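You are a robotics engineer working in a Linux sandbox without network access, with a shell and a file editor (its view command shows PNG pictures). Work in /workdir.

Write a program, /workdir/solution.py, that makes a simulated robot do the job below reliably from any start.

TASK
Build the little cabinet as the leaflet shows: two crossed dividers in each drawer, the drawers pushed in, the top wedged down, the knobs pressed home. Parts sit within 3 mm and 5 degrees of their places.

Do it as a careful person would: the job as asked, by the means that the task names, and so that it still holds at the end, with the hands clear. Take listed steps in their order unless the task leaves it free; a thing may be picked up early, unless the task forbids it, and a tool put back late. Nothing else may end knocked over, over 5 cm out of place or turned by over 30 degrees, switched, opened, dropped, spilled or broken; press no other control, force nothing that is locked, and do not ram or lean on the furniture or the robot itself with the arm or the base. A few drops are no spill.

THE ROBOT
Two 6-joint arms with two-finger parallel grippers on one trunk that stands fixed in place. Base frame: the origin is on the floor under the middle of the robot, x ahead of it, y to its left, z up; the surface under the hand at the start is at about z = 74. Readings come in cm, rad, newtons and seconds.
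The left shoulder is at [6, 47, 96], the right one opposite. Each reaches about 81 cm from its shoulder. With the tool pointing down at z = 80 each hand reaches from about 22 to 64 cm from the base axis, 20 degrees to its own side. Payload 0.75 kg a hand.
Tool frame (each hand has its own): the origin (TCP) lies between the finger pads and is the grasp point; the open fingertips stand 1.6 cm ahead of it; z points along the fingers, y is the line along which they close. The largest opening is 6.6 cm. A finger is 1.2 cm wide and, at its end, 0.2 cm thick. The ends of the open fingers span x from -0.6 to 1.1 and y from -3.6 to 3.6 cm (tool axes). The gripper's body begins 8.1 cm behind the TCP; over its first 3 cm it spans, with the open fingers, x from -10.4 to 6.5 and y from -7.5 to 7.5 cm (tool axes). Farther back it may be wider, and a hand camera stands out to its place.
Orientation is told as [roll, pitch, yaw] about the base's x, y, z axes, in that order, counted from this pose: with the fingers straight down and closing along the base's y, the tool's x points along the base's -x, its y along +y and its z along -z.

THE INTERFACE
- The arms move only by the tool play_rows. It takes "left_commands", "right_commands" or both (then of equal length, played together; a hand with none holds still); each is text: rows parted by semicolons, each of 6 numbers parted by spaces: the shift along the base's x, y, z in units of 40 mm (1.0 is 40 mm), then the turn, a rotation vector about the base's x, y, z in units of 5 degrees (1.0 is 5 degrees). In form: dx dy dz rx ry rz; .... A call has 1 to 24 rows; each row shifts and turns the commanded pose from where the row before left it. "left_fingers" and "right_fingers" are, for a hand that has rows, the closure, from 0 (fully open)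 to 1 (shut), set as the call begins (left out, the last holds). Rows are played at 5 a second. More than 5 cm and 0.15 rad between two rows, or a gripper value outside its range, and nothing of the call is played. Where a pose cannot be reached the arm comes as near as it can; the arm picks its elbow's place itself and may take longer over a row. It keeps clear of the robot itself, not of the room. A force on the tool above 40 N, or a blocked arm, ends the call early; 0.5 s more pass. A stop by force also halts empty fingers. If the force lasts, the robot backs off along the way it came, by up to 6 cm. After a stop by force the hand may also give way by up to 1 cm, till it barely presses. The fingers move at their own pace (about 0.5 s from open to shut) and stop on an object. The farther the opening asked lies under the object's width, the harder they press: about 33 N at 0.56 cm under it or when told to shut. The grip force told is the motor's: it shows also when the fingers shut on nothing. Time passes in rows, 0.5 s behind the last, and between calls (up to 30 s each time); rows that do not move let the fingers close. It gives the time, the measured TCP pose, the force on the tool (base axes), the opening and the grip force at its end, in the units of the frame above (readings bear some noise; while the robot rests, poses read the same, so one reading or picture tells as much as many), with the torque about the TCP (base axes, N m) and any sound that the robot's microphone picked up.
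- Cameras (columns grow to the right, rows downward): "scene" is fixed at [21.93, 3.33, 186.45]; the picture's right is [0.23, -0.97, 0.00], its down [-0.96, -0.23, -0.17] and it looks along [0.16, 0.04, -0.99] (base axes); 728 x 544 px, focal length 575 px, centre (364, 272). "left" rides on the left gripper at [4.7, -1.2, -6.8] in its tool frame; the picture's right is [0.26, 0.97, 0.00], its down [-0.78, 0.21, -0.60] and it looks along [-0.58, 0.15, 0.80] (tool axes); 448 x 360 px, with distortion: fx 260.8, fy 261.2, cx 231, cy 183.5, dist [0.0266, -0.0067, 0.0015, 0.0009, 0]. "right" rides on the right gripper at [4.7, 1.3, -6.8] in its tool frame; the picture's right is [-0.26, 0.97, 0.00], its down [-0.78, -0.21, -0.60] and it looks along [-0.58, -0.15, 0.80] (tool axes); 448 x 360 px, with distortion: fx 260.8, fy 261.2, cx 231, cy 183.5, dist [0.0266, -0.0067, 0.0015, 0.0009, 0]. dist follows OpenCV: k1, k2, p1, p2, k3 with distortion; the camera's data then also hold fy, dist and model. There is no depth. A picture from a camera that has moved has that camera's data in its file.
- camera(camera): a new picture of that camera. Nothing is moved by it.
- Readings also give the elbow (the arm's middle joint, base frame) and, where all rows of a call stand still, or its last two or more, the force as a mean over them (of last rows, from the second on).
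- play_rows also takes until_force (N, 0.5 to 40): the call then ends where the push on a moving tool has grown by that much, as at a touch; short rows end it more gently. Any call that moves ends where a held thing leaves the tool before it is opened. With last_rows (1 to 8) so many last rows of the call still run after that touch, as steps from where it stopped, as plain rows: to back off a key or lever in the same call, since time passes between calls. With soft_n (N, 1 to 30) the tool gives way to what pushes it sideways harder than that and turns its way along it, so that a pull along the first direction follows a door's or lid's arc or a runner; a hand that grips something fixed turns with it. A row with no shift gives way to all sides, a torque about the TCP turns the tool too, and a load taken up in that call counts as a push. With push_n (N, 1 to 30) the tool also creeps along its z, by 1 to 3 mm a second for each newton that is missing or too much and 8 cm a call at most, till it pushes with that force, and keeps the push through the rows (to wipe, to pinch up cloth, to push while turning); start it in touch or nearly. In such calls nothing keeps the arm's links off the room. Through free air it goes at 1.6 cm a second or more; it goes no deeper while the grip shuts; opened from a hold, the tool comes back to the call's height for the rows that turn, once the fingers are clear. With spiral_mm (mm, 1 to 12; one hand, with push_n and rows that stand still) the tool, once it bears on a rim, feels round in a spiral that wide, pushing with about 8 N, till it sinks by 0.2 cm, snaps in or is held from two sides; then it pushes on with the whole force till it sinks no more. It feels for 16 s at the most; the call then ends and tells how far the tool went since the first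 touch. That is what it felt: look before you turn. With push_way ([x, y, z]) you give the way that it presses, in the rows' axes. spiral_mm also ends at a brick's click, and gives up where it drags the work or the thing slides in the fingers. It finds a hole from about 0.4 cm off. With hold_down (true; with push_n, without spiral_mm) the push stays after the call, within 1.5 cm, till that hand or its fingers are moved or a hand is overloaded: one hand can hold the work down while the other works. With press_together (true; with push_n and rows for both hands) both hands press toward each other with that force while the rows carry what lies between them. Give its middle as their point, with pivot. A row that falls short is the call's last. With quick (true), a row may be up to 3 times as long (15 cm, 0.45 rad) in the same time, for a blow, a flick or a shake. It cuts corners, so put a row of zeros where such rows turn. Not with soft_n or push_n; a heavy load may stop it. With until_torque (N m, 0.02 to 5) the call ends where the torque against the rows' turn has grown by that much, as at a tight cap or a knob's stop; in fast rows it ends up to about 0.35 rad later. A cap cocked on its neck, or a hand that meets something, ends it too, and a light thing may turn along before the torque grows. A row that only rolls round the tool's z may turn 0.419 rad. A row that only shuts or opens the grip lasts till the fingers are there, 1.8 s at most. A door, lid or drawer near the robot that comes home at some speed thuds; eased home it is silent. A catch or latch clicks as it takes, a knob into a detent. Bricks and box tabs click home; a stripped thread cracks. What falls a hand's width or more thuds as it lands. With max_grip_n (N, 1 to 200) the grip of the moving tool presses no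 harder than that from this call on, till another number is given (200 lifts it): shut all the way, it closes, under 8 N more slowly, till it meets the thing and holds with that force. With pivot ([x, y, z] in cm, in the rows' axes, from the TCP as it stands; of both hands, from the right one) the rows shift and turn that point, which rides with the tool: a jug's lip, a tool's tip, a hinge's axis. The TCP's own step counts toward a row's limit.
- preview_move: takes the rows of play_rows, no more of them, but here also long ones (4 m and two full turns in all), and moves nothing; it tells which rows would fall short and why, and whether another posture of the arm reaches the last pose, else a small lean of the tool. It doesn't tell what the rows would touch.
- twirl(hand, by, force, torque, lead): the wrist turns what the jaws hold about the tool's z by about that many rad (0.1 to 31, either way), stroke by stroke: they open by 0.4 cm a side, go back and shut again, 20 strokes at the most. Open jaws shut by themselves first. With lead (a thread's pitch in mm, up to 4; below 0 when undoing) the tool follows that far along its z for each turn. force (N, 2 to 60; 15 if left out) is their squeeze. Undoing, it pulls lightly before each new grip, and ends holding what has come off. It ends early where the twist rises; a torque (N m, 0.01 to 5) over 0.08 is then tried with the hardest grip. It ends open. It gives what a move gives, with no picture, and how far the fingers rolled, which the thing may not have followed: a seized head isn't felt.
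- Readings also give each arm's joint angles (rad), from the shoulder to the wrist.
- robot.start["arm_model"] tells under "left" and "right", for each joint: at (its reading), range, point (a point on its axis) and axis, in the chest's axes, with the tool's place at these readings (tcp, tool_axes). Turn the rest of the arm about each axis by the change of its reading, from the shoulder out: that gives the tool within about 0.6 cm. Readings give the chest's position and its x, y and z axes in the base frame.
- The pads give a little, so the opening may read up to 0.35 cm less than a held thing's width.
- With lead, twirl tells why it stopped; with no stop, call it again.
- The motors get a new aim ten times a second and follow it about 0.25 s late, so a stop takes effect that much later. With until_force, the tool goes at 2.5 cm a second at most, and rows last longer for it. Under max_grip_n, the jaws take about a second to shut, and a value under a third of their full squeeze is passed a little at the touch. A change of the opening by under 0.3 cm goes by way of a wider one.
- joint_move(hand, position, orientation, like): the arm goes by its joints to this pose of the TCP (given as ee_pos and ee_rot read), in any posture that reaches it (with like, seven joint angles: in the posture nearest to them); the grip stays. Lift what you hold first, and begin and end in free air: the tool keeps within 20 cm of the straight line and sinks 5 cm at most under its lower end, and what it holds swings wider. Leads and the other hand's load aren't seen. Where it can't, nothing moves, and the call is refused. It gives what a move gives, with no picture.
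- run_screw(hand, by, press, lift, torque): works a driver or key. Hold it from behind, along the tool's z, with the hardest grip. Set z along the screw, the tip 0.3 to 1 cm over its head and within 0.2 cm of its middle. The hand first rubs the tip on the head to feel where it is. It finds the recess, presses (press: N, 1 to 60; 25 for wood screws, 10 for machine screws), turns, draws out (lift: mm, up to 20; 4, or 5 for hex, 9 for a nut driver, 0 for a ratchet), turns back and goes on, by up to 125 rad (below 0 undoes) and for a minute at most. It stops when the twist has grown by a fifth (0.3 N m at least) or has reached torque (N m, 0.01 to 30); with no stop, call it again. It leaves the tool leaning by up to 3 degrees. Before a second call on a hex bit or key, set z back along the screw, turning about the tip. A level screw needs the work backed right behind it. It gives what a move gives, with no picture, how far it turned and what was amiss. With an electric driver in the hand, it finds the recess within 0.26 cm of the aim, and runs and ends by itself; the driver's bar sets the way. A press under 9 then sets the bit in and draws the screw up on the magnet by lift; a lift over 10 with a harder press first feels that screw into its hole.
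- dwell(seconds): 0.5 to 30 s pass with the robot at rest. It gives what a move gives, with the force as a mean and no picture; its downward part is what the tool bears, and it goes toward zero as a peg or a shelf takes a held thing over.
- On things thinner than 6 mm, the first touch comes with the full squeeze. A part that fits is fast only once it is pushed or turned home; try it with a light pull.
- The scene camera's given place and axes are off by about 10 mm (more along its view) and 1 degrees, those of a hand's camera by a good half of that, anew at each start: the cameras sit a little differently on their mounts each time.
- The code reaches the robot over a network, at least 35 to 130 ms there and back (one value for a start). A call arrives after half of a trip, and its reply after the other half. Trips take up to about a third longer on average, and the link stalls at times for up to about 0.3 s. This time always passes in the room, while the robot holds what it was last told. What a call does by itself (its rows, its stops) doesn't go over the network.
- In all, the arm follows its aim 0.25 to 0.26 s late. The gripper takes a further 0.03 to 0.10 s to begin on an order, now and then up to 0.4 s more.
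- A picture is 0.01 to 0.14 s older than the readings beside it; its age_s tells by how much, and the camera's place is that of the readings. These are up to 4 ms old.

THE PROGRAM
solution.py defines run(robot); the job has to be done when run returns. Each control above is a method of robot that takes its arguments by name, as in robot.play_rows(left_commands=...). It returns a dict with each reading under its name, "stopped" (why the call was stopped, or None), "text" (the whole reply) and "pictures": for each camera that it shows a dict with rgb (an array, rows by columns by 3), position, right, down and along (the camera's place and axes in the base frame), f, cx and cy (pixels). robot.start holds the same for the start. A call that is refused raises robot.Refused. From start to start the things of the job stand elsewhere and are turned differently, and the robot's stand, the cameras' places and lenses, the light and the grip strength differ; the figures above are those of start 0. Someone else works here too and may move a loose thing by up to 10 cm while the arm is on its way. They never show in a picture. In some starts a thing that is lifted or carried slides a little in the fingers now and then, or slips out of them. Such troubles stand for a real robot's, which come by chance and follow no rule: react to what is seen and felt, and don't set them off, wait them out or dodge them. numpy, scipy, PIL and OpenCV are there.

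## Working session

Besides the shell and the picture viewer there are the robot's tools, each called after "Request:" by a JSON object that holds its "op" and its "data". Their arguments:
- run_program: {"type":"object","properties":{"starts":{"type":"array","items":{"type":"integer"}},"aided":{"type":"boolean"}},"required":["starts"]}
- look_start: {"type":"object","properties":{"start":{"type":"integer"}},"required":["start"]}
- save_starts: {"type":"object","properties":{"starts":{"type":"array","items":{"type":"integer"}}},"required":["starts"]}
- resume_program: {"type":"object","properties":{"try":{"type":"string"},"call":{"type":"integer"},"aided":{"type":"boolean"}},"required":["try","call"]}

Start 0 reads:
time: 0.0
left_ee_pos: [37.91, 29.68, 102.52]
left_ee_rot: [0.011, 0.016, -0.002]
left_ft_force: [-0.1, 0.2, -0.7]
left_ft_torque: [0.0, 0.05, -0.01]
left_finger_gap: 6.6
left_gripper_force: 0.1
left_joint angles: [0.497, 0.031, 0.0, 1.649, 0.0, 1.48, 0.494]
left_elbow: [12.06, 43.76, 125.54]
right_ee_pos: [34.72, -5.87, 102.91]
right_ee_rot: [-0.021, 0.014, 0.005]
right_ft_force: [0.3, -0.5, 0.4]
right_ft_torque: [-0.01, 0.0, 0.0]
right_finger_gap: 6.6
right_gripper_force: 0.0
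right_joint angles: [0.962, 0.562, 0.0, 0.852, 0.0, 1.752, 0.955]
right_elbow: [17.74, -29.8, 118.24]
chest position: [0.01, -0.02, 96.01]
chest axes: [[1.0, 0.0, 0.0], [0.0, 1.0, 0.0], [0.0, 0.0, 1.0]]
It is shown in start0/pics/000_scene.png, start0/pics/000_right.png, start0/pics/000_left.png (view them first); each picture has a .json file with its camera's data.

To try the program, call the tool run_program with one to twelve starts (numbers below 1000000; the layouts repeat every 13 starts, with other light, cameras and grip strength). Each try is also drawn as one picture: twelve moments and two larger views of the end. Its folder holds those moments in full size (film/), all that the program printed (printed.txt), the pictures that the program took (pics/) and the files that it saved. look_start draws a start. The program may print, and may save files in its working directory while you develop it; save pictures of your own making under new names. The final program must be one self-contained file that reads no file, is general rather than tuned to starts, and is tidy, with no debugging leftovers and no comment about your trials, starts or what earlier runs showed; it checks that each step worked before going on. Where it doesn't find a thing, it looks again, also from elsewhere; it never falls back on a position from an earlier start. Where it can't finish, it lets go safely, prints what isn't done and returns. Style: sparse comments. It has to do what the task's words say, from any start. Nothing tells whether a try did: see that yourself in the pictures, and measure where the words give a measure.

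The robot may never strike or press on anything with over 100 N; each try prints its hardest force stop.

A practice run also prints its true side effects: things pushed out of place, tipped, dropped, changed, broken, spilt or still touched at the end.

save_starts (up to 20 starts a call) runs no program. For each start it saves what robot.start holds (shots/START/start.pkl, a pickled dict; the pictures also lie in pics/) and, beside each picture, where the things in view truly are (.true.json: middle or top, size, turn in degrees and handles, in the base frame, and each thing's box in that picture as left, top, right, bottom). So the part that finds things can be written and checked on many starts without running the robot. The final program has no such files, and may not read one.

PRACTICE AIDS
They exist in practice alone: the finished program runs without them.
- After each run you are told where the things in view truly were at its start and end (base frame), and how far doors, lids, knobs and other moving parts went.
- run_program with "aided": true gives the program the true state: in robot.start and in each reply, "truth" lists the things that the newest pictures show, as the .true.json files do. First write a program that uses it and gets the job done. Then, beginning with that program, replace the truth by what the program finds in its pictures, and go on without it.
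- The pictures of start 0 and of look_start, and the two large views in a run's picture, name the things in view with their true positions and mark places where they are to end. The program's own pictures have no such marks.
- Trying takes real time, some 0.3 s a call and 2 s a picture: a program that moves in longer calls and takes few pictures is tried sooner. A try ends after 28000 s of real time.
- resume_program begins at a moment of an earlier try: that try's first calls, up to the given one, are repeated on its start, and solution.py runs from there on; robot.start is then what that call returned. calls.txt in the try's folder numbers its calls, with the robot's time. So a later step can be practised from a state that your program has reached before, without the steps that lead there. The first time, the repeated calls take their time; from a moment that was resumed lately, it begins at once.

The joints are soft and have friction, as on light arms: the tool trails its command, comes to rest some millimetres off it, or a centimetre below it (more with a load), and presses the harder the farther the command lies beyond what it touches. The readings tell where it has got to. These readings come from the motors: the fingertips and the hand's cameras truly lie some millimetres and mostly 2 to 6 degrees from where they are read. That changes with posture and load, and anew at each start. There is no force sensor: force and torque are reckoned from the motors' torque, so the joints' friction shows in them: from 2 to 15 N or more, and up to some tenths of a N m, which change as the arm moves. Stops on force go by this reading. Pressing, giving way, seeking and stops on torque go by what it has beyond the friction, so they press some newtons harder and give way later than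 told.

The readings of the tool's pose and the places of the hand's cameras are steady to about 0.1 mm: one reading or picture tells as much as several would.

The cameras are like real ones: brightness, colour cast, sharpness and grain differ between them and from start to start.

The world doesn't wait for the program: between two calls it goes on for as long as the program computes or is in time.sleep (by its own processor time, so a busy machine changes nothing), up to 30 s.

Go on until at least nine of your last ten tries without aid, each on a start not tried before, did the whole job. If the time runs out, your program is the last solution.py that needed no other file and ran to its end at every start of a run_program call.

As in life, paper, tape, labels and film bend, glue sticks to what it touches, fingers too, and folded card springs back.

```bash
cd /workdir; ls -laR . | head -50; cat start0/pics/*.json; nproc; free -g; python3 -c "import cv2, scipy, numpy; print(cv2.__version__, scipy.__version__, numpy.__version__)"; pip list 2>/dev/null
```

```text
.:
total 16
drwxr-xr-x  4 agent agent 4096 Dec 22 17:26 .
drwxr-xr-x 22 root  root  4096 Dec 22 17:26 ..
drwxr-xr-x  2 agent agent 4096 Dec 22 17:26 pics
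drwxr-xr-x  3 agent agent 4096 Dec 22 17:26 start0

./pics:
total 8
drwxr-xr-x 2 agent agent 4096 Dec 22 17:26 .
drwxr-xr-x 4 agent agent 4096 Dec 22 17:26 ..

./start0:
total 12
drwxr-xr-x 3 agent agent 4096 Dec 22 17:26 .
drwxr-xr-x 4 agent agent 4096 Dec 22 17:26 ..
drwxr-xr-x 2 agent agent 4096 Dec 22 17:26 pics

./start0/pics:
total 992
drwxr-xr-x 2 agent agent   4096 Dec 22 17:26 .
drwxr-xr-x 3 agent agent   4096 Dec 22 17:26 ..
-rw-r--r-- 1 agent agent    273 Jan  1  1970 000_left.json
-rw-r--r-- 1 agent agent 225166 Jan  1  1970 000_left.png
-rw-r--r-- 1 agent agent    275 Jan  1  1970 000_right.json
-rw-r--r-- 1 agent agent 227865 Jan  1  1970 000_right.png
-rw-r--r-- 1 agent agent    195 Jan  1  1970 000_scene.json
-rw-r--r-- 1 agent agent 539666 Jan  1  1970 000_scene.png
{"position": [33.27, 28.31, 109.44], "right": [-0.2551, 0.9668, 0.0139], "down": [0.7862, 0.199, 0.5849], "along": [0.5628, 0.1601, -0.8109], "f": 260.8, "cx": 231.0, "cy": 183.5, "fy": 261.2, "dist": [0.0266, -0.0067, 0.0015, 0.0009, 0], "model": "radial", "age_s": 0.019}{"position": [30.0, -4.45, 109.85], "right": [0.2482, 0.9684, -0.0235], "down": [0.7862, -0.1872, 0.5888], "along": [0.5658, -0.1646, -0.8079], "f": 260.8, "cx": 231.0, "cy": 183.5, "fy": 261.2, "dist": [0.0266, -0.0067, 0.0015, 0.0009, 0], "model": "radial", "age_s": 0.029}{"position": [21.93, 3.33, 186.45], "right": [0.2325, -0.9726, 0.0], "down": [-0.9591, -0.2292, -0.1661], "along": [0.1616, 0.0386, -0.9861], "f": 575.3, "cx": 364.0, "cy": 272.0, "age_s": 0.108}2
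               total        used        free      shared  buff/cache   available
Mem:               3           0           3           0           0           3
Swap:              0           0           0
4.12.0 1.16.1 2.3.5
```

View /workdir/start0/pics/000_scene.png

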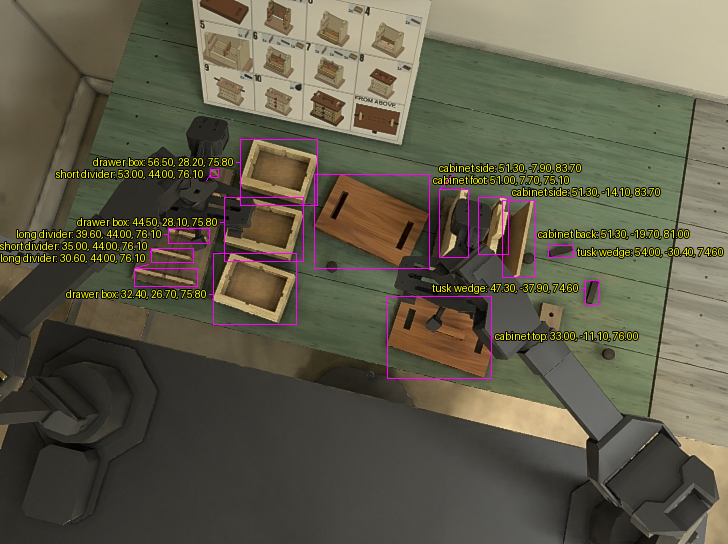

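View /workdir/start0/pics/000_right.png

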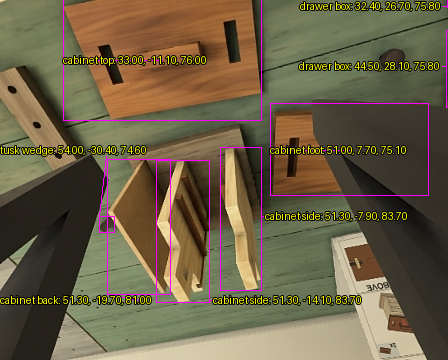

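View /workdir/start0/pics/000_left.png

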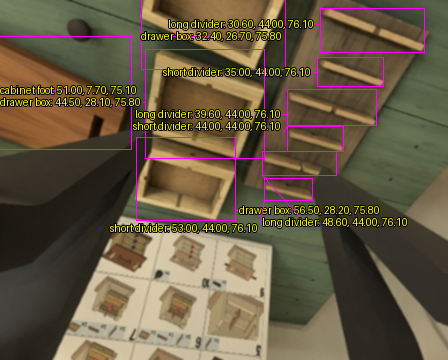

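Request:
{"op": "save_starts", "data": {"starts": [0,1,2,3,4,5,6,7,8,9,10,11,12]}}

```text
shots/0: start.pkl, pics/000_scene.true.json, pics/000_right.true.json, pics/000_left.true.json
shots/1: start.pkl, pics/000_scene.true.json, pics/000_right.true.json, pics/000_left.true.json
shots/2: start.pkl, pics/000_scene.true.json, pics/000_right.true.json, pics/000_left.true.json
shots/3: start.pkl, pics/000_scene.true.json, pics/000_right.true.json, pics/000_left.true.json
shots/4: start.pkl, pics/000_scene.true.json, pics/000_right.true.json, pics/000_left.true.json
shots/5: start.pkl, pics/000_scene.true.json, pics/000_right.true.json, pics/000_left.true.json
shots/6: start.pkl, pics/000_scene.true.json, pics/000_right.true.json, pics/000_left.true.json
shots/7: start.pkl, pics/000_scene.true.json, pics/000_right.true.json, pics/000_left.true.json
shots/8: start.pkl, pics/000_scene.true.json, pics/000_right.true.json, pics/000_left.true.json
shots/9: start.pkl, pics/000_scene.true.json, pics/000_right.true.json, pics/000_left.true.json
shots/10: start.pkl, pics/000_scene.true.json, pics/000_right.true.json, pics/000_left.true.json
shots/11: start.pkl, pics/000_scene.true.json, pics/000_right.true.json, pics/000_left.true.json
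shots/12: start.pkl, pics/000_scene.true.json, pics/000_right.true.json, pics/000_left.true.json
```

Request:
{"op": "look_start", "data": {"start": 1}}

```text
time: 0.0
left_ee_pos: [43.36, 28.56, 102.2]
left_ee_rot: [0.009, 0.019, -0.002]
left_ft_force: [-0.3, -0.8, 0.4]
left_ft_torque: [0.02, 0.02, -0.01]
left_finger_gap: 6.6
left_gripper_force: 0.1
left_joint angles: [0.457, 0.213, 0.0, 1.421, 0.002, 1.529, 0.454]
left_elbow: [17.13, 41.72, 124.07]
right_ee_pos: [34.42, -7.3, 97.95]
right_ee_rot: [-0.019, 0.014, 0.005]
right_ft_force: [0.3, -0.1, -0.3]
right_ft_torque: [0.03, -0.01, 0.0]
right_finger_gap: 6.59
right_gripper_force: 0.0
right_joint angles: [0.949, 0.49, 0.0, 1.14, 0.0, 1.538, 0.944]
right_elbow: [17.1, -31.39, 119.94]
chest position: [-0.01, 0.01, 96.01]
chest axes: [[1.0, 0.0, 0.0], [0.0, 1.0, 0.0], [0.0, 0.0, 1.0]]
pictures: runs/002_start1/pics/000_scene.png, runs/002_start1/pics/000_right.png, runs/002_start1/pics/000_left.png
```

```bash
cd /workdir; ls -R shots/0 runs; cat shots/0/pics/*scene.true.json; echo; python3 -c "
import pickle
d=pickle.load(open('shots/0/start.pkl','rb'))
for k,v in d.items():
    if k=='pictures':
        for c,p in v.items(): print(c,{a:(b.shape if hasattr(b,'shape') and a=='rgb' else b) for a,b in p.items()})
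    else: print(k,':',v)
"
```

```text
runs:
002_start1

runs/002_start1:
pics

runs/002_start1/pics:
000_left.json
000_left.png
000_right.json
000_right.png
000_scene.json
000_scene.png

shots/0:
pics
start.pkl

shots/0/pics:
000_left.json
000_left.png
000_left.true.json
000_right.json
000_right.png
000_right.true.json
000_scene.json
000_scene.png
000_scene.true.json
{"time_s": 0.0, "things": [{"name": "cabinet foot", "centre": [51.0, 7.7, 75.1], "size": [19.6, 12.2, 2.2], "yaw": 78.0, "tilt": 0, "foot_top_z": [74.0, 76.2], "box": [314, 174, 429, 268]}, {"name": "cabinet side", "centre": [51.3, -7.9, 83.7], "size": [1.9, 11.2, 18.1], "yaw": -90.0, "tilt": 0, "foot_top_z": [74.7, 92.8], "box": [439, 189, 468, 257]}, {"name": "cabinet side", "centre": [51.3, -14.1, 83.7], "size": [1.9, 11.2, 18.1], "yaw": -90.0, "tilt": 0, "foot_top_z": [74.7, 92.8], "box": [478, 197, 508, 254]}, {"name": "cabinet back", "centre": [51.3, -19.7, 81.0], "size": [14.0, 0.6, 12.9], "yaw": 0.0, "tilt": 2, "foot_top_z": [74.5, 87.4], "box": [502, 200, 534, 277]}, {"name": "cabinet top", "centre": [33.0, -11.1, 76.0], "size": [19.6, 12.2, 4.0], "yaw": -95.0, "tilt": 0, "foot_top_z": [74.0, 78.0], "box": [387, 296, 491, 378]}, {"name": "tusk wedge", "centre": [54.0, -30.4, 74.6], "size": [4.6, 1.2, 1.3], "yaw": -61.0, "tilt": 0, "foot_top_z": [74.0, 75.3], "box": [548, 245, 573, 257]}, {"name": "tusk wedge", "centre": [47.3, -37.9, 74.6], "size": [4.6, 1.2, 1.3], "yaw": -6.0, "tilt": 0, "foot_top_z": [74.0, 75.3], "box": [585, 280, 599, 304]}, {"name": "drawer box", "centre": [32.4, 26.7, 75.8], "size": [13.0, 3.6, 9.7], "yaw": -96.0, "tilt": 90, "foot_top_z": [74.0, 77.6], "box": [213, 253, 296, 324]}, {"name": "long divider", "centre": [30.6, 44.0, 76.1], "size": [11.7, 0.6, 3.0], "yaw": -90.0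, "tilt": 0, "foot_top_z": [74.6, 77.6], "box": [134, 268, 197, 286]}, {"name": "short divider", "centre": [35.0, 44.0, 76.1], "size": [7.7, 0.6, 3.0], "yaw": -90.0, "tilt": 0, "foot_top_z": [74.6, 77.6], "box": [151, 248, 193, 262]}, {"name": "drawer box", "centre": [44.5, 28.1, 75.8], "size": [13.0, 3.6, 9.7], "yaw": -91.0, "tilt": 90, "foot_top_z": [74.0, 77.6], "box": [224, 197, 303, 261]}, {"name": "long divider", "centre": [39.6, 44.0, 76.1], "size": [11.7, 0.6, 3.0], "yaw": -90.0, "tilt": 0, "foot_top_z": [74.6, 77.6], "box": [168, 228, 209, 243]}, {"name": "short divider", "centre": [44.0, 44.0, 76.1], "size": [7.7, 0.6, 3.0], "yaw": -90.0, "tilt": 0, "foot_top_z": [74.6, 77.6]}, {"name": "drawer box", "centre": [56.5, 28.2, 75.8], "size": [13.0, 3.6, 9.7], "yaw": -92.0, "tilt": 90, "foot_top_z": [74.0, 77.6], "box": [240, 139, 317, 205]}, {"name": "long divider", "centre": [48.6, 44.0, 76.1], "size": [11.7, 0.6, 3.0], "yaw": -90.0, "tilt": 0, "foot_top_z": [74.6, 77.6]}, {"name": "short divider", "centre": [53.0, 44.0, 76.1], "size": [7.7, 0.6, 3.0], "yaw": -90.0, "tilt": 0, "foot_top_z": [74.6, 77.6], "box": [210, 169, 218, 177]}]}
stopped : None
text : time: 0.0
left_ee_pos: [37.91, 29.68, 102.52]
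left_ee_rot: [0.011, 0.016, -0.002]
left_ft_force: [-0.1, 0.2, -0.7]
left_ft_torque: [0.0, 0.05, -0.01]
left_finger_gap: 6.6
left_gripper_force: 0.1
left_joint angles: [0.497, 0.031, 0.0, 1.649, 0.0, 1.48, 0.494]
left_elbow: [12.06, 43.76, 125.54]
right_ee_pos: [34.72, -5.87, 102.91]
right_ee_rot: [-0.021, 0.014, 0.005]
right_ft_force: [0.3, -0.5, 0.4]
right_ft_torque: [-0.01, 0.0, 0.0]
right_finger_gap: 6.6
right_gripper_force: 0.0
right_joint angles: [0.962, 0.562, 0.0, 0.852, 0.0, 1.752, 0.955]
right_elbow: [17.74, -29.8, 118.24]
chest position: [0.01, -0.02, 96.01]
chest axes: [[1.0, 0.0, 0.0], [0.0, 1.0, 0.0], [0.0, 0.0, 1.0]]
time : 0.0
left_ee_pos : [37.91, 29.68, 102.52]
left_ee_rot : [0.011, 0.016, -0.002]
left_ft_force : [-0.1, 0.2, -0.7]
left_ft_torque : [0.0, 0.05, -0.01]
left_finger_gap : 6.6
left_gripper_force : 0.1
left_joint angles : [0.497, 0.031, 0.0, 1.649, 0.0, 1.48, 0.494]
left_elbow : [12.06, 43.76, 125.54]
right_ee_pos : [34.72, -5.87, 102.91]
right_ee_rot : [-0.021, 0.014, 0.005]
right_ft_force : [0.3, -0.5, 0.4]
right_ft_torque : [-0.01, 0.0, 0.0]
right_finger_gap : 6.6
right_gripper_force : 0.0
right_joint angles : [0.962, 0.562, 0.0, 0.852, 0.0, 1.752, 0.955]
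right_elbow : [17.74, -29.8, 118.24]
chest position : [0.01, -0.02, 96.01]
chest axes : [[1.0, 0.0, 0.0], [0.0, 1.0, 0.0], [0.0, 0.0, 1.0]]
scene {'position': array([ 21.93,   3.33, 186.45]), 'right': array([ 0.2325, -0.9726,  0.    ]), 'down': array([-0.9591, -0.2292, -0.1661]), 'along': array([ 0.1616,  0.0386, -0.9861]), 'f': 575.3, 'cx': 364.0, 'cy': 272.0, 'age_s': 0.108, 'rgb': (544, 728, 3)}
right {'position': array([ 30.  ,  -4.45, 109.85]), 'right': array([ 0.2482,  0.9684, -0.0235]), 'down': array([ 0.7862, -0.1872,  0.5888]), 'along': array([ 0.5658, -0.1646, -0.8079]), 'f': 260.8, 'cx': 231.0, 'cy': 183.5, 'fy': 261.2, 'dist': array([ 0.0266, -0.0067,  0.0015,  0.0009,  0.    ]), 'model': 'radial', 'age_s': 0.029, 'rgb': (360, 448, 3)}
left {'position': array([ 33.27,  28.31, 109.44]), 'right': array([-0.2551,  0.9668,  0.0139]), 'down': array([0.7862, 0.199 , 0.5849]), 'along': array([ 0.5628,  0.1601, -0.8109]), 'f': 260.8, 'cx': 231.0, 'cy': 183.5, 'fy': 261.2, 'dist': array([ 0.0266, -0.0067,  0.0015,  0.0009,  0.    ]), 'model': 'radial', 'age_s': 0.019, 'rgb': (360, 448, 3)}
arm_model : {'left': {'at': [0.49777, 0.03124, 0.0, 1.65003, -0.00052, 1.48021, 0.49463], 'range': [[-3.05433, 3.05433], [-1.81514, 1.22173], [0.0, 0.0], [0.03491, 3.10669], [-3.05433, 3.05433], [-1.8326, 2.19911], [-3.05433, 3.05433]], 'point': [[6.0, 47.0, -4.8], [6.0, 47.0, 0.0], [6.0, 47.0, 0.0], [12.05, 43.71, 29.8], [29.52, 34.22, 27.59], [38.25, 29.47, 26.49], [38.07, 29.58, 16.02]], 'axis': [[0.0, 0.0, -1.0], [0.4775, 0.8787, 0.0], [0.0, 0.0, 0.0], [0.4775, 0.8787, 0.0], [-0.8733, 0.4746, 0.1103], [0.4775, 0.8786, 0.0005], [0.0172, -0.01, 0.9998]], 'slides': [False, False, False, False, False, False, False], 'tcp': [37.91, 29.67, 6.52], 'tool_axes': [[-0.9999, 0.0023, 0.0165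], [0.0025, 0.9999, 0.0099], [-0.0165, 0.01, -0.9998]]}, 'right': {'at': [0.96133, 0.56182, 0.0, 0.8519, 0.00035, 1.75283, 0.95435], 'range': [[-3.05433, 3.05433], [-1.81514, 1.22173], [0.0, 0.0], [0.03491, 3.10669], [-3.05433, 3.05433], [-1.8326, 2.19911], [-3.05433, 3.05433]], 'point': [[6.0, -47.0, -4.81], [6.0, -47.0, 0.0], [6.0, -47.0, 0.0], [18.03, -29.77, 22.22], [29.34, -13.57, 25.35], [35.0, -5.47, 26.91], [34.84, -5.68, 16.44]], 'axis': [[0.0, 0.0, 1.0], [-0.8199, 0.5725, 0.0], [0.0, 0.0, 0.0], [-0.8199, 0.5725, 0.0], [0.5654, 0.8098, 0.1565], [-0.8199, 0.5725, 0.0003], [-0.0145, -0.0203, -0.9997]], 'slides': [False, False, False, False, False, False, False], 'tcp': [34.71, -5.88, 6.94], 'tool_axes': [[-0.9999, -0.0061, 0.0139], [-0.0064, 0.9998, -0.0203], [-0.0137, -0.0203, -0.9997]]}}
```

View /workdir/runs/002_start1/pics/000_scene.png

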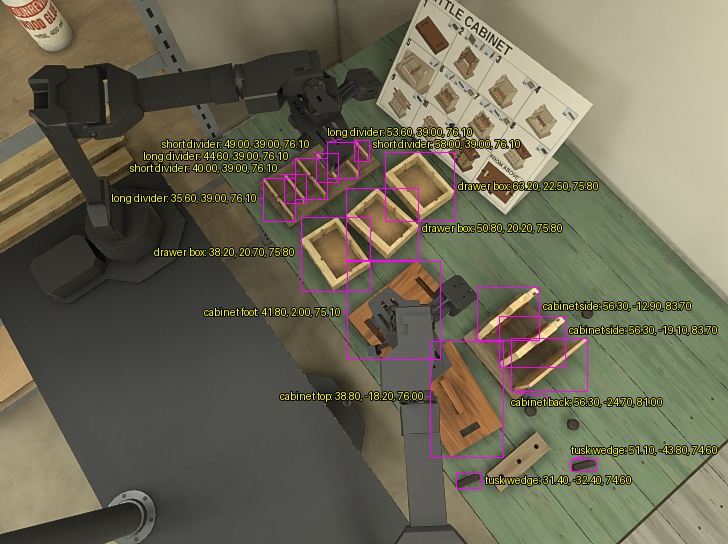

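```bash
cd /workdir; mkdir -p v; python3 -c "
import pickle,cv2,numpy as np
ims=[]
for s in range(13):
    d=pickle.load(open(f'shots/{s}/start.pkl','rb'))
    im=d['pictures']['scene']['rgb'][:,:,::-1].copy()
    cv2.putText(im,str(s),(10,30),0,1,(0,255,255),2)
    ims.append(im)
    print(s,d['pictures']['scene']['position'],d['pictures']['scene']['along'],d['pictures']['scene']['f'],d['left_ee_pos'],d['right_ee_pos'],d['chest position'], d['pictures']['left']['f'])
ims+= [ims[0]*0]*3
for k in range(4):
    a=ims[4*k:4*k+4]
    cv2.imwrite(f'v/all{k}.png',np.vstack([np.hstack(a[:2]),np.hstack(a[2:])]))
"
```

```text
0 [ 21.93   3.33 186.45] [ 0.1616  0.0386 -0.9861] 575.3 [37.91, 29.68, 102.52] [34.72, -5.87, 102.91] [0.01, -0.02, 96.01] 260.8
1 [ 20.36 -16.38 183.4 ] [ 0.1841  0.2438 -0.9522] 515.4 [43.36, 28.56, 102.2] [34.42, -7.3, 97.95] [-0.01, 0.01, 96.01] 260.8
2 [ -8.93  -7.11 214.46] [ 0.3671  0.0919 -0.9256] 747.3 [36.33, 20.68, 103.99] [28.58, -3.92, 105.54] [0.0, -0.01, 95.99] 260.8
3 [  3.66  36.86 211.55] [ 0.2206 -0.2022 -0.9542] 733.0 [37.11, 19.19, 99.03] [34.28, -8.07, 99.62] [0.01, 0.02, 96.01] 260.8
4 [  8.26  31.75 217.37] [ 0.2519 -0.1744 -0.9519] 747.3 [35.6, 28.2, 106.02] [34.85, -4.61, 98.22] [0.0, -0.01, 95.99] 260.8
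5 [  5.44 -47.36 220.91] [ 0.2076  0.4038 -0.891 ] 747.3 [34.77, 33.09, 99.79] [38.27, -63.62, 104.47] [0.01, 0.0, 95.99] 260.8
6 [ 19.1   11.64 187.04] [ 0.0917 -0.0216 -0.9956] 526.1 [30.98, 17.14, 105.04] [33.32, -11.52, 97.66] [-0.0, 0.0, 96.02] 260.8
7 [ 32.55 -34.59 183.94] [ 0.0703  0.3272 -0.9423] 482.1 [43.07, 27.79, 101.07] [33.92, -9.43, 100.36] [0.0, -0.0, 95.99] 260.8
8 [ 13.5    8.28 189.37] [ 0.1246 -0.0534 -0.9908] 548.5 [26.19, 12.39, 107.63] [33.57, -10.65, 100.04] [0.01, -0.01, 96.0] 260.8
9 [-22.18 -10.98 219.54] [ 0.4061  0.1086 -0.9073] 747.3 [30.97, 17.26, 105.97] [28.0, -6.88, 104.24] [-0.01, 0.0, 96.0] 260.8
10 [ -0.56  -3.45 184.58] [ 0.4     0.1089 -0.91  ] 644.8 [40.55, 28.43, 103.02] [28.41, -4.77, 107.5] [0.01, -0.01, 96.02] 260.8
11 [  1.28  -4.12 184.81] [ 0.3583  0.1922 -0.9136] 555.5 [35.9, 38.33, 104.13] [35.06, -0.09, 97.16] [0.01, 0.0, 96.0] 260.8
12 [ 13.98  22.39 195.51] [ 0.2551 -0.0523 -0.9655] 722.4 [38.61, 32.27, 101.34] [38.53, -63.09, 104.33] [0.0, -0.01, 96.0] 260.8
```

View /workdir/v/all0.png

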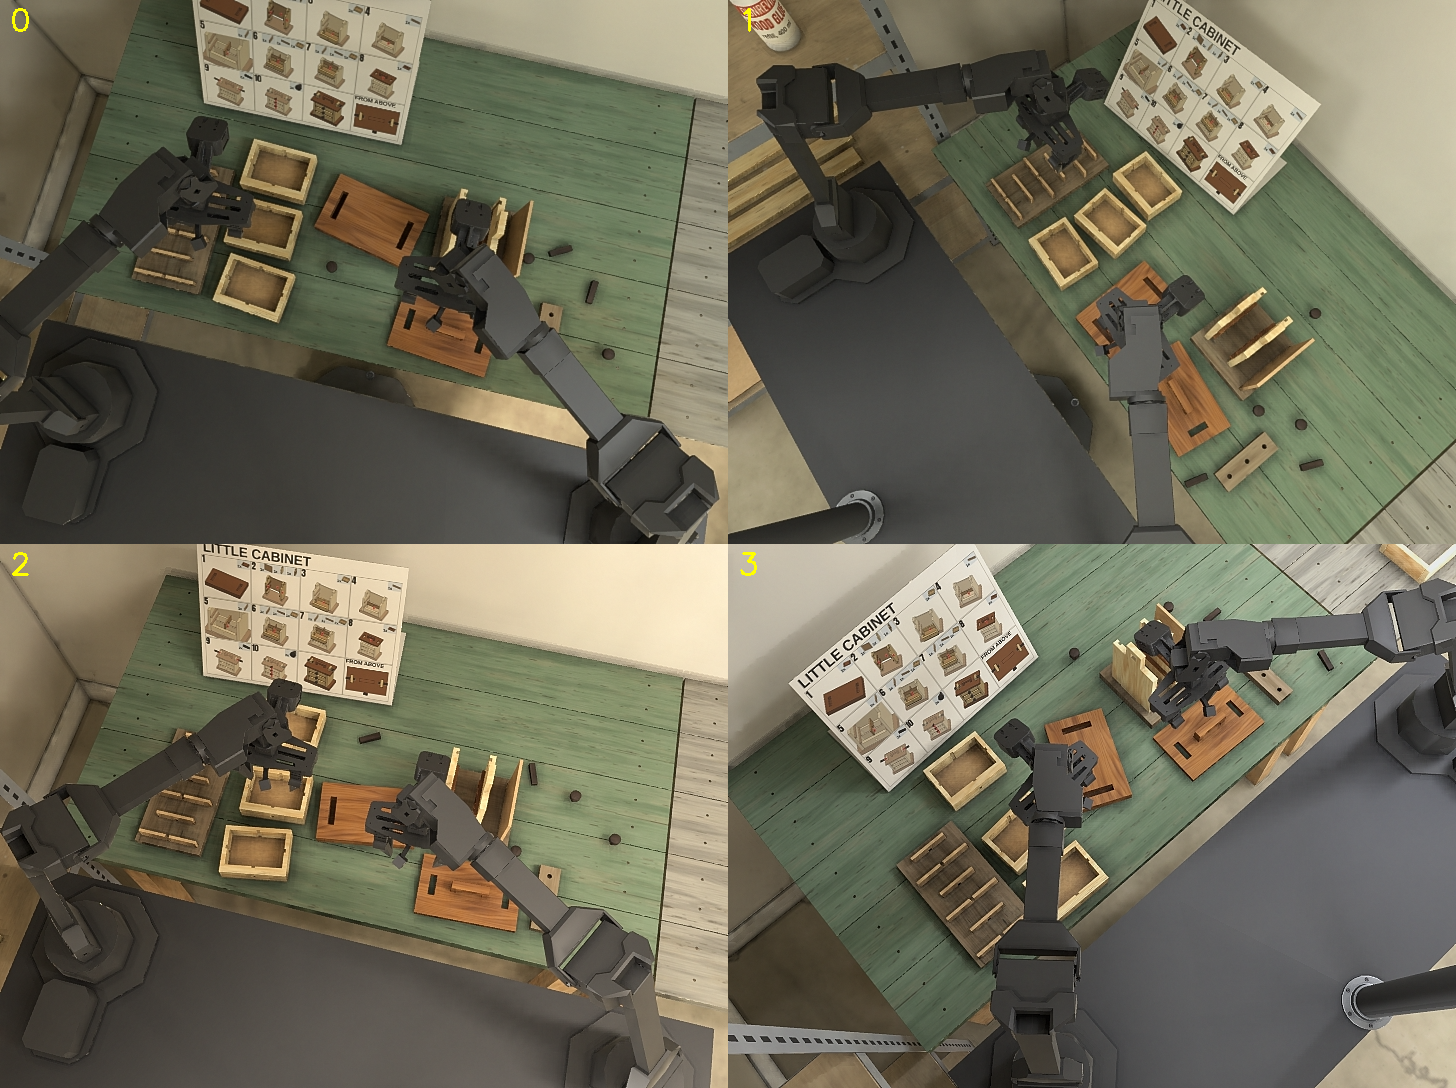

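View /workdir/v/all1.png

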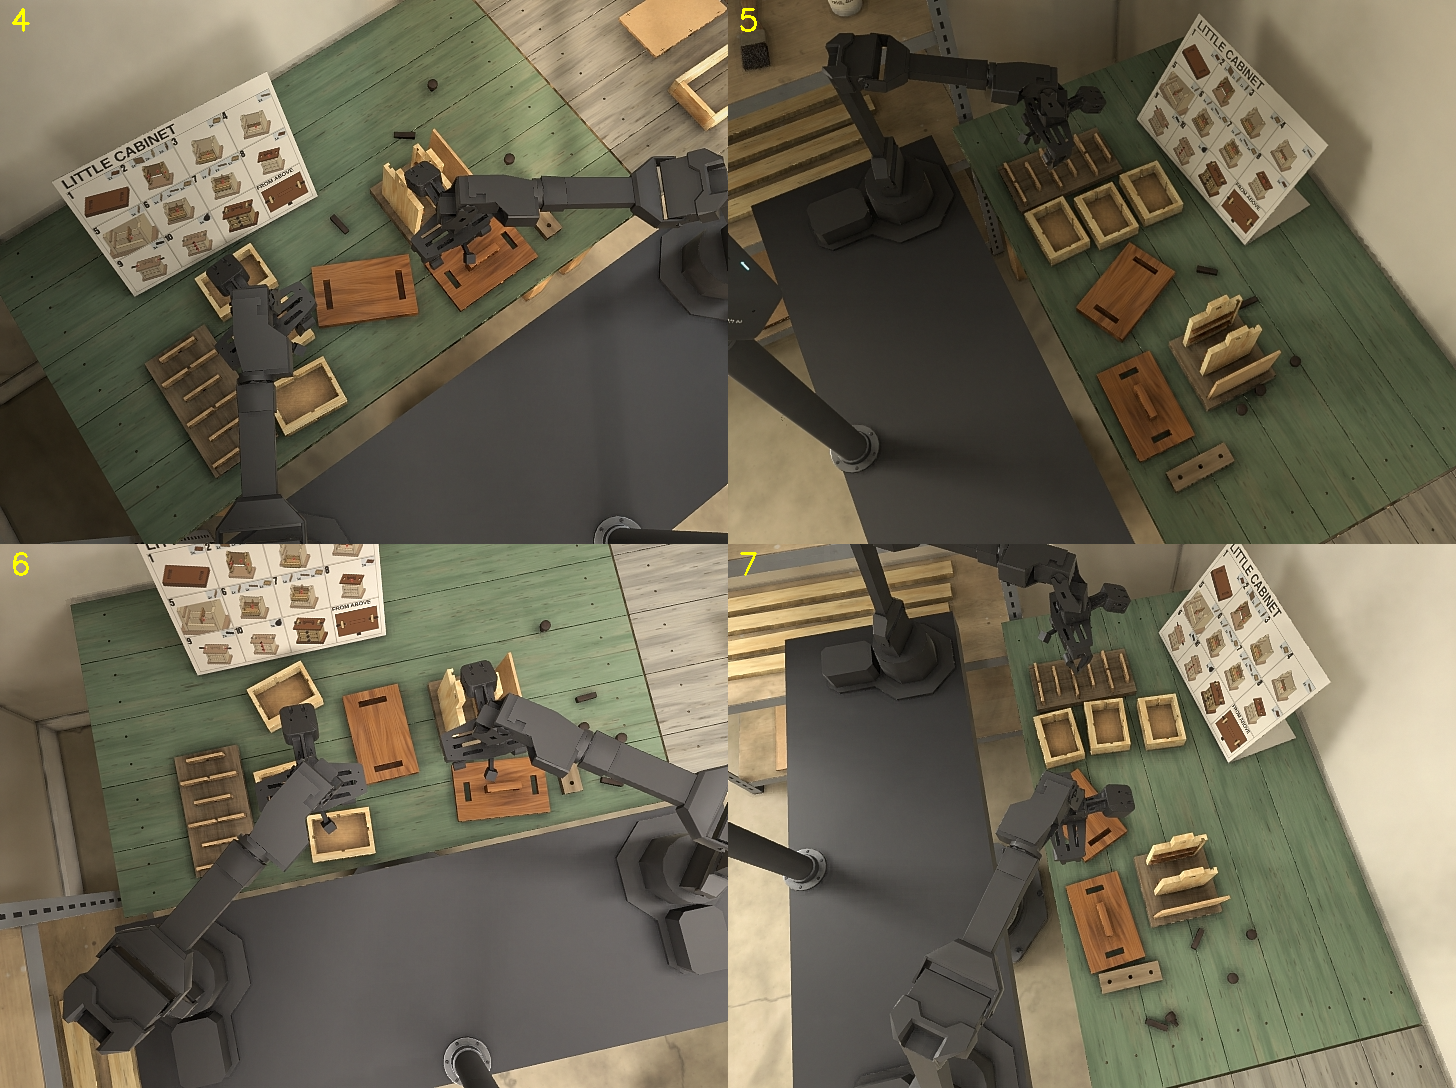

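View /workdir/v/all2.png

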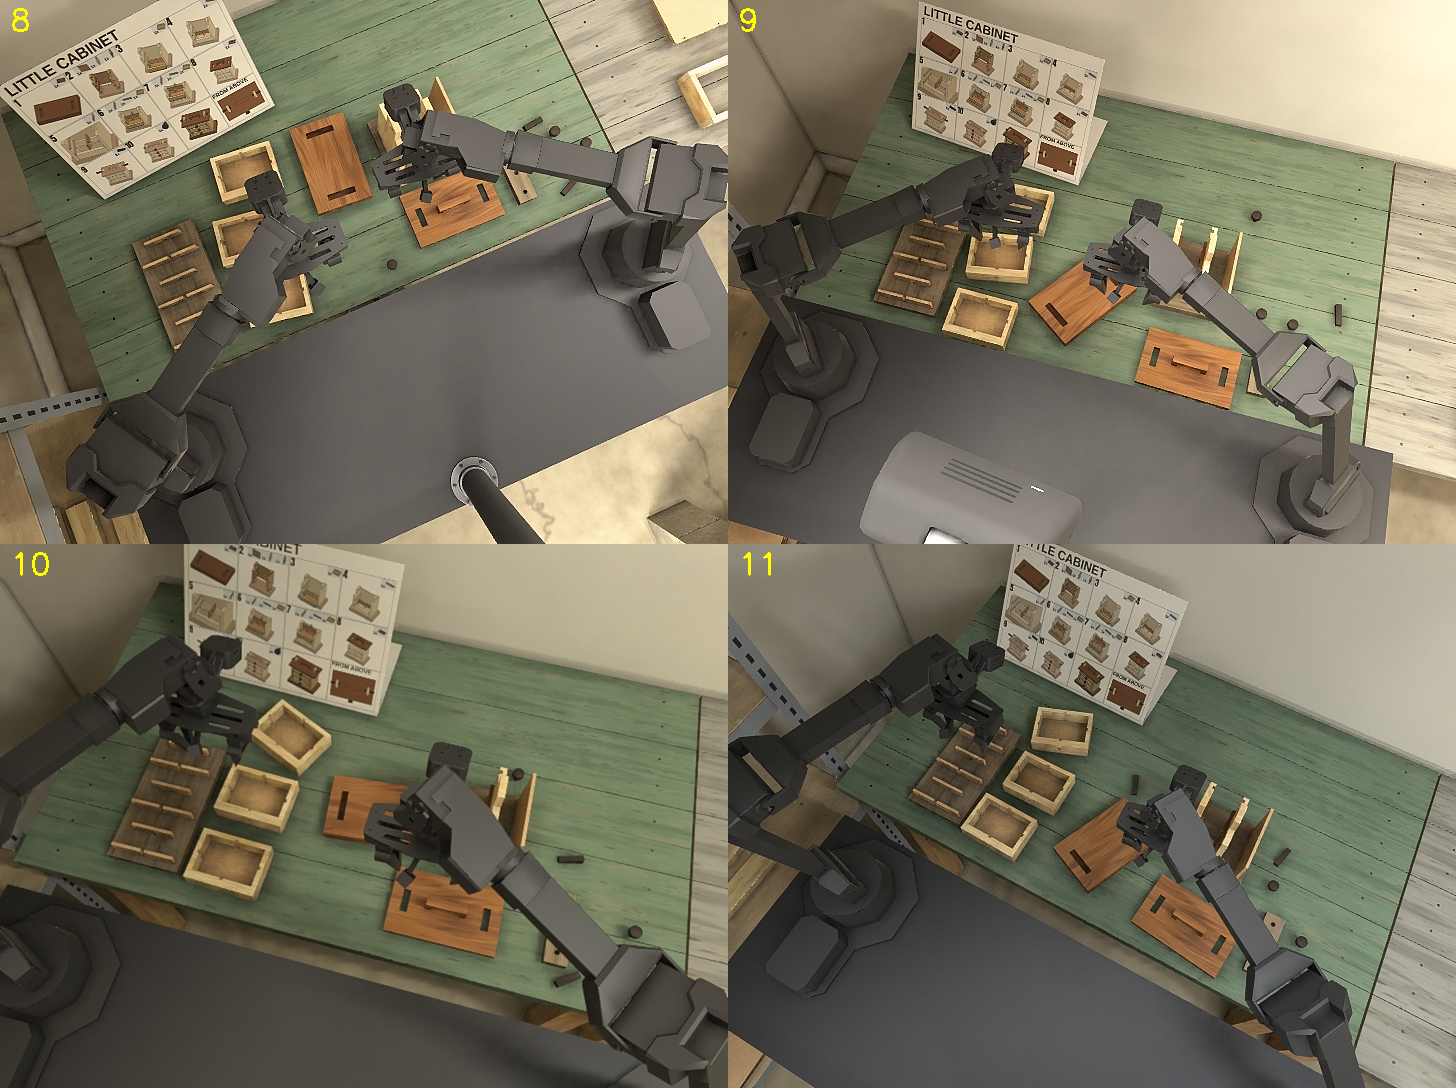

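```bash
cd /workdir; python3 -c "
import json
for s in range(13):
    seen={}
    for c in ['scene','left','right']:
        for t in json.load(open(f'shots/{s}/pics/000_{c}.true.json'))['things']:
            seen[(t['name'],tuple(t['centre']))]=t
    print('---',s)
    for k in sorted(seen):
        t=seen[k]
        if 'divider' in k[0] and s>1 and k[0]!='long divider': continue
        print('  ',t['name'],t['centre'],t['size'] if s==0 else '',t['yaw'],t['tilt'],{a:b for a,b in t.items() if a not in ('name','centre','size','yaw','tilt','box','foot_top_z')})
"
```

```text
--- 0
   cabinet back [51.3, -19.7, 81.0] [14.0, 0.6, 12.9] 0.0 2 {}
   cabinet foot [51.0, 7.7, 75.1] [19.6, 12.2, 2.2] 78.0 0 {}
   cabinet side [51.3, -14.1, 83.7] [1.9, 11.2, 18.1] -90.0 0 {}
   cabinet side [51.3, -7.9, 83.7] [1.9, 11.2, 18.1] -90.0 0 {}
   cabinet top [33.0, -11.1, 76.0] [19.6, 12.2, 4.0] -95.0 0 {}
   drawer box [32.4, 26.7, 75.8] [13.0, 3.6, 9.7] -96.0 90 {}
   drawer box [44.5, 28.1, 75.8] [13.0, 3.6, 9.7] -91.0 90 {}
   drawer box [56.5, 28.2, 75.8] [13.0, 3.6, 9.7] -92.0 90 {}
   long divider [30.6, 44.0, 76.1] [11.7, 0.6, 3.0] -90.0 0 {}
   long divider [39.6, 44.0, 76.1] [11.7, 0.6, 3.0] -90.0 0 {}
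   long divider [48.6, 44.0, 76.1] [11.7, 0.6, 3.0] -90.0 0 {}
   short divider [35.0, 44.0, 76.1] [7.7, 0.6, 3.0] -90.0 0 {}
   short divider [44.0, 44.0, 76.1] [7.7, 0.6, 3.0] -90.0 0 {}
   short divider [53.0, 44.0, 76.1] [7.7, 0.6, 3.0] -90.0 0 {}
   tusk wedge [47.3, -37.9, 74.6] [4.6, 1.2, 1.3] -6.0 0 {}
   tusk wedge [54.0, -30.4, 74.6] [4.6, 1.2, 1.3] -61.0 0 {}
--- 1
   cabinet back [56.3, -24.7, 81.0]  0.0 2 {}
   cabinet foot [41.8, 2.0, 75.1]  -177.0 0 {}
   cabinet side [56.3, -19.1, 83.7]  -90.0 0 {}
   cabinet side [56.3, -12.9, 83.7]  -90.0 0 {}
   cabinet top [38.8, -18.2, 76.0]  -98.0 0 {}
   drawer box [38.2, 20.7, 75.8]  -93.0 90 {}
   drawer box [50.8, 20.2, 75.8]  -83.0 90 {}
   drawer box [63.2, 22.5, 75.8]  -90.0 90 {}
   long divider [35.6, 39.0, 76.1]  -90.0 0 {}
   long divider [44.6, 39.0, 76.1]  -90.0 0 {}
   long divider [53.6, 39.0, 76.1]  -90.0 0 {}
   short divider [40.0, 39.0, 76.1]  -90.0 0 {}
   short divider [49.0, 39.0, 76.1]  -90.0 0 {}
   short divider [58.0, 39.0, 76.1]  -90.0 0 {}
   tusk wedge [31.4, -32.4, 74.6]  164.0 0 {}
   tusk wedge [51.1, -43.8, 74.6]  157.0 0 {}
--- 2
   cabinet back [51.3, -19.7, 81.0]  0.0 2 {}
   cabinet foot [45.1, 6.9, 75.1]  -82.0 0 {}
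   cabinet side [51.3, -14.1, 83.7]  -90.0 0 {}
   cabinet side [51.3, -7.9, 83.7]  -90.0 0 {}
   cabinet top [34.2, -15.9, 76.0]  -87.0 0 {}
   drawer box [31.8, 26.3, 75.8]  -81.0 90 {}
   drawer box [44.8, 25.9, 75.8]  -86.0 90 {}
   drawer box [60.5, 27.6, 75.8]  -91.0 90 {}
   drawer knob [51.2, -41.8, 75.5]  -105.0 0 {}
   long divider [30.6, 44.0, 76.1]  -90.0 0 {}
   long divider [39.6, 44.0, 76.1]  -90.0 0 {}
   long divider [48.6, 44.0, 76.1]  -90.0 0 {}
   tusk wedge [62.3, -24.1, 74.6]  17.0 0 {}
   tusk wedge [62.6, 10.8, 74.6]  -61.0 0 {}
--- 3
   cabinet back [51.3, -24.7, 81.0]  0.0 2 {}
   cabinet foot [46.5, 4.1, 75.1]  -24.0 0 {}
   cabinet side [51.3, -19.1, 83.7]  -90.0 0 {}
   cabinet side [51.3, -12.9, 83.7]  -90.0 0 {}
   cabinet top [35.2, -18.8, 76.0]  -92.0 0 {}
   drawer box [30.5, 23.7, 75.8]  -91.0 90 {}
   drawer box [43.2, 23.4, 75.8]  -85.0 90 {}
   drawer box [60.9, 23.8, 75.8]  -91.0 90 {}
   long divider [30.6, 39.0, 76.1]  -90.0 0 {}
   long divider [39.6, 39.0, 76.1]  -90.0 0 {}
   long divider [48.6, 39.0, 76.1]  -90.0 0 {}
   tusk wedge [30.3, -48.2, 74.6]  -16.0 0 {}
   tusk wedge [53.9, -38.2, 74.6]  92.0 0 {}
--- 4
   cabinet back [51.3, -19.7, 81.0]  0.0 2 {}
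   cabinet foot [42.3, 7.9, 75.1]  63.0 0 {}
   cabinet side [51.3, -14.1, 83.7]  -90.0 0 {}
   cabinet side [51.3, -7.9, 83.7]  -90.0 0 {}
   cabinet top [34.1, -15.0, 76.0]  -90.0 0 {}
   drawer box [31.7, 29.1, 75.8]  -96.0 90 {}
   drawer box [45.0, 27.7, 75.8]  -89.0 90 {}
   drawer box [58.2, 27.5, 75.8]  -90.0 90 {}
   long divider [30.6, 44.0, 76.1]  -90.0 0 {}
   long divider [39.6, 44.0, 76.1]  -90.0 0 {}
   long divider [48.6, 44.0, 76.1]  -90.0 0 {}
   tusk wedge [56.9, 3.7, 74.6]  7.0 0 {}
   tusk wedge [65.7, -19.2, 74.6]  -130.0 0 {}
--- 5
   cabinet back [51.3, -19.7, 81.0]  0.0 2 {}
   cabinet foot [41.0, 9.2, 75.1]  -153.0 0 {}
   cabinet side [51.3, -14.1, 83.7]  -90.0 0 {}
   cabinet side [51.3, -7.8, 83.7]  -90.0 0 {}
   cabinet top [32.7, -14.7, 76.0]  -91.0 0 {}
   drawer box [34.0, 29.0, 75.8]  -88.0 90 {}
   drawer box [45.5, 27.5, 75.8]  -90.0 90 {}
   drawer box [57.4, 28.2, 75.8]  -92.0 90 {}
   long divider [30.5, 44.0, 76.1]  -90.0 0 {}
   long divider [39.5, 44.0, 76.1]  -90.0 0 {}
   long divider [48.5, 44.0, 76.1]  -90.0 0 {}
   tusk wedge [59.3, 5.8, 74.6]  142.0 0 {}
   tusk wedge [63.2, -4.7, 74.6]  179.0 0 {}
--- 6
   cabinet back [46.3, -24.7, 81.0]  0.0 2 {}
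   cabinet foot [45.5, 1.9, 75.1]  1.0 0 {}
   cabinet side [46.3, -19.1, 83.7]  -90.0 0 {}
   cabinet side [46.3, -12.8, 83.7]  -90.0 0 {}
   cabinet top [28.9, -20.7, 76.0]  -96.0 0 {}
   drawer box [26.3, 14.5, 75.8]  -94.0 90 {}
   drawer box [38.3, 22.9, 75.8]  -86.0 90 {}
   drawer box [57.7, 20.0, 75.8]  -73.0 90 {}
   long divider [25.5, 39.0, 76.1]  -90.0 0 {}
   long divider [34.5, 39.0, 76.1]  -90.0 0 {}
   long divider [43.5, 39.0, 76.1]  -90.0 0 {}
   tusk wedge [25.3, -44.4, 74.6]  -114.0 0 {}
   tusk wedge [44.4, -43.7, 74.6]  94.0 0 {}
--- 7
   cabinet back [56.3, -24.7, 81.0]  0.0 2 {}
   cabinet foot [38.8, 2.4, 75.1]  -66.0 0 {}
   cabinet side [56.3, -19.1, 83.7]  -90.0 0 {}
   cabinet side [56.3, -12.9, 83.7]  -90.0 0 {}
   cabinet top [38.6, -22.8, 76.0]  -85.0 0 {}
   drawer box [37.5, 23.0, 75.8]  -87.0 90 {}
   drawer box [49.9, 23.7, 75.8]  -95.0 90 {}
   drawer box [63.4, 22.0, 75.8]  -94.0 90 {}
   long divider [35.6, 39.0, 76.1]  -90.0 0 {}
   long divider [44.6, 39.0, 76.1]  -90.0 0 {}
   long divider [53.6, 39.0, 76.1]  -90.0 0 {}
   tusk wedge [44.4, -45.8, 74.6]  -31.0 0 {}
   tusk wedge [57.6, -31.0, 74.6]  51.0 0 {}
--- 8
   cabinet back [46.3, -24.7, 81.0]  0.0 2 {}
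   cabinet foot [49.1, 0.2, 75.1]  176.0 0 {}
   cabinet side [46.3, -19.1, 83.7]  -90.0 0 {}
   cabinet side [46.3, -12.9, 83.7]  -90.0 0 {}
   cabinet top [30.5, -20.1, 76.0]  -91.0 0 {}
   drawer box [26.9, 21.7, 75.8]  -100.0 90 {}
   drawer box [41.1, 22.3, 75.8]  -98.0 90 {}
   drawer box [54.2, 17.5, 75.8]  -96.0 90 {}
   long divider [25.6, 39.0, 76.1]  -90.0 0 {}
   long divider [34.6, 39.0, 76.1]  -90.0 0 {}
   long divider [43.6, 39.0, 76.1]  -90.0 0 {}
   tusk wedge [24.2, -45.2, 74.6]  -65.0 0 {}
   tusk wedge [40.0, -44.0, 74.6]  98.0 0 {}
--- 9
   cabinet back [46.3, -24.7, 81.0]  0.0 2 {}
   cabinet foot [36.3, 3.6, 75.1]  -35.0 0 {}
   cabinet side [46.3, -19.1, 83.7]  -90.0 0 {}
   cabinet side [46.3, -12.9, 83.7]  -90.0 0 {}
   cabinet top [27.0, -21.2, 76.0]  -92.0 0 {}
   drawer box [25.6, 22.5, 75.8]  -91.0 90 {}
   drawer box [40.0, 23.0, 75.8]  -80.0 90 {}
   drawer box [52.7, 22.4, 75.8]  -88.0 90 {}
   drawer knob [64.4, -28.6, 75.5]  -27.0 0 {}
   long divider [25.6, 39.0, 76.1]  -90.0 0 {}
   long divider [34.6, 39.0, 76.1]  -90.0 0 {}
   long divider [43.6, 39.0, 76.1]  -90.0 0 {}
   tusk wedge [46.4, -49.4, 74.6]  9.0 0 {}
--- 10
   cabinet back [51.3, -19.7, 81.0]  0.0 2 {}
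   cabinet foot [49.7, 4.9, 75.1]  96.0 0 {}
   cabinet side [51.3, -14.1, 83.7]  -90.0 0 {}
   cabinet side [51.3, -7.9, 83.7]  -90.0 0 {}
   cabinet top [34.5, -10.7, 76.0]  -89.0 0 {}
   drawer box [32.6, 28.5, 75.8]  -92.0 90 {}
   drawer box [46.5, 28.0, 75.8]  -92.0 90 {}
   drawer box [60.8, 26.0, 75.8]  -116.0 90 {}
   long divider [30.6, 44.0, 76.1]  -90.0 0 {}
   long divider [39.6, 44.0, 76.1]  -90.0 0 {}
   long divider [48.6, 44.0, 76.1]  -90.0 0 {}
   tusk wedge [28.1, -33.1, 74.6]  126.0 0 {}
   tusk wedge [49.9, -30.9, 74.6]  -76.0 0 {}
--- 11
   cabinet back [51.3, -14.7, 81.0]  0.0 2 {}
   cabinet foot [40.4, 12.1, 75.1]  156.0 0 {}
   cabinet side [51.3, -9.1, 83.7]  -90.0 0 {}
   cabinet side [51.3, -2.9, 83.7]  -90.0 0 {}
   cabinet top [32.8, -10.3, 76.0]  -97.0 0 {}
   drawer box [32.5, 34.1, 75.8]  -92.0 90 {}
   drawer box [45.8, 32.1, 75.8]  -90.0 90 {}
   drawer box [60.1, 34.2, 75.8]  -70.0 90 {}
   long divider [30.6, 49.0, 76.1]  -90.0 0 {}
   long divider [39.6, 49.0, 76.1]  -90.0 0 {}
   long divider [48.6, 49.0, 76.1]  -90.0 0 {}
   tusk wedge [55.9, -22.3, 74.6]  -15.0 0 {}
   tusk wedge [56.4, 13.2, 74.6]  19.0 0 {}
--- 12
   cabinet back [56.3, -14.7, 81.0]  0.0 2 {}
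   cabinet foot [57.5, 12.2, 75.1]  9.0 0 {}
   cabinet side [56.3, -9.1, 83.7]  -90.0 0 {}
   cabinet side [56.3, -2.9, 83.7]  -90.0 0 {}
   cabinet top [39.4, -9.1, 76.0]  76.0 0 {}
   drawer box [38.6, 31.3, 75.8]  -94.0 90 {}
   drawer box [50.8, 29.1, 75.8]  -92.0 90 {}
   drawer box [64.2, 32.3, 75.8]  -97.0 90 {}
   long divider [35.6, 49.0, 76.1]  -90.0 0 {}
   long divider [44.6, 49.0, 76.1]  -90.0 0 {}
   long divider [53.6, 49.0, 76.1]  -90.0 0 {}
   tusk wedge [48.5, -33.4, 74.6]  -173.0 0 {}
   tusk wedge [68.1, -20.0, 74.6]  -147.0 0 {}
```

```bash
cd /workdir; python3 -c "
import pickle,cv2,numpy as np
d=pickle.load(open('shots/0/start.pkl','rb'))
p=d['pictures']['scene']
def ray(u,v): return p['along']+p['right']*(u-p['cx'])/p['f']+p['down']*(v-p['cy'])/p['f']
for u,v in [(205,103),(402,143),(331,266),(529,258),(608,354),(551,314)]:
    r=ray(u,v); t=(74-p['position'][2])/r[2]; print(p['position']+t*r)
im=cv2.resize(p['rgb'][0:160,180:440,::-1],None,fx=5,fy=5,interpolation=cv2.INTER_CUBIC)
cv2.imwrite('v/a.png',im)
"
cat > solution.py <<'EOF'
import numpy as np, cv2, pickle
from scipy.spatial.transform import Rotation as Rot

def run(robot):
    def jm(h,p,o):
        try:
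            r=robot.joint_move(hand=h,position=list(p),orientation=list(o))
            print(h,p,o,'->',r[h+'_ee_pos'],r[h+'_ee_rot'],r['time'],r['stopped'])
            return r
        except robot.Refused as e:
            print('refused',h,p,o,e)
    r=robot.play_rows(left_commands='0 0 0 0 0 0')
    print(r['text']); print(r.keys(), r['pictures'].keys())
    r=robot.play_rows(left_commands='0 0 0 0 0 0')
    print(r['text'])
    r=jm('right',[35,-45,105],[0,0,0]); print(r['text'])
    r=robot.camera(camera='right'); print(r['text'], r.keys())
    for p,o in [([50,30,100],[0,-0.5,0]),([58,38,98],[0,-0.5,0]),([58,28,98],[0,-0.5,0]),([58,18,98],[0,-0.5,0]),
                ([60,38,90],[0,-0.5,0]),([60,28,90],[0,-0.5,0]),([60,18,90],[0,-0.5,0])]:
        jm('left',p,o)
        robot.camera(camera='left')
    jm('left',[35,55,105],[0,0,0])
    robot.camera(camera='scene')
EOF
```

```text
[67.40963585 48.28743795 74.        ]
[68.38841529  6.3817887  74.        ]
[40.0096681  14.38574689 74.        ]
[ 50.74188621 -23.55229621  74.        ]
[ 35.68366718 -41.94670731  74.        ]
[ 40.75988422 -29.81994955  74.        ]
```

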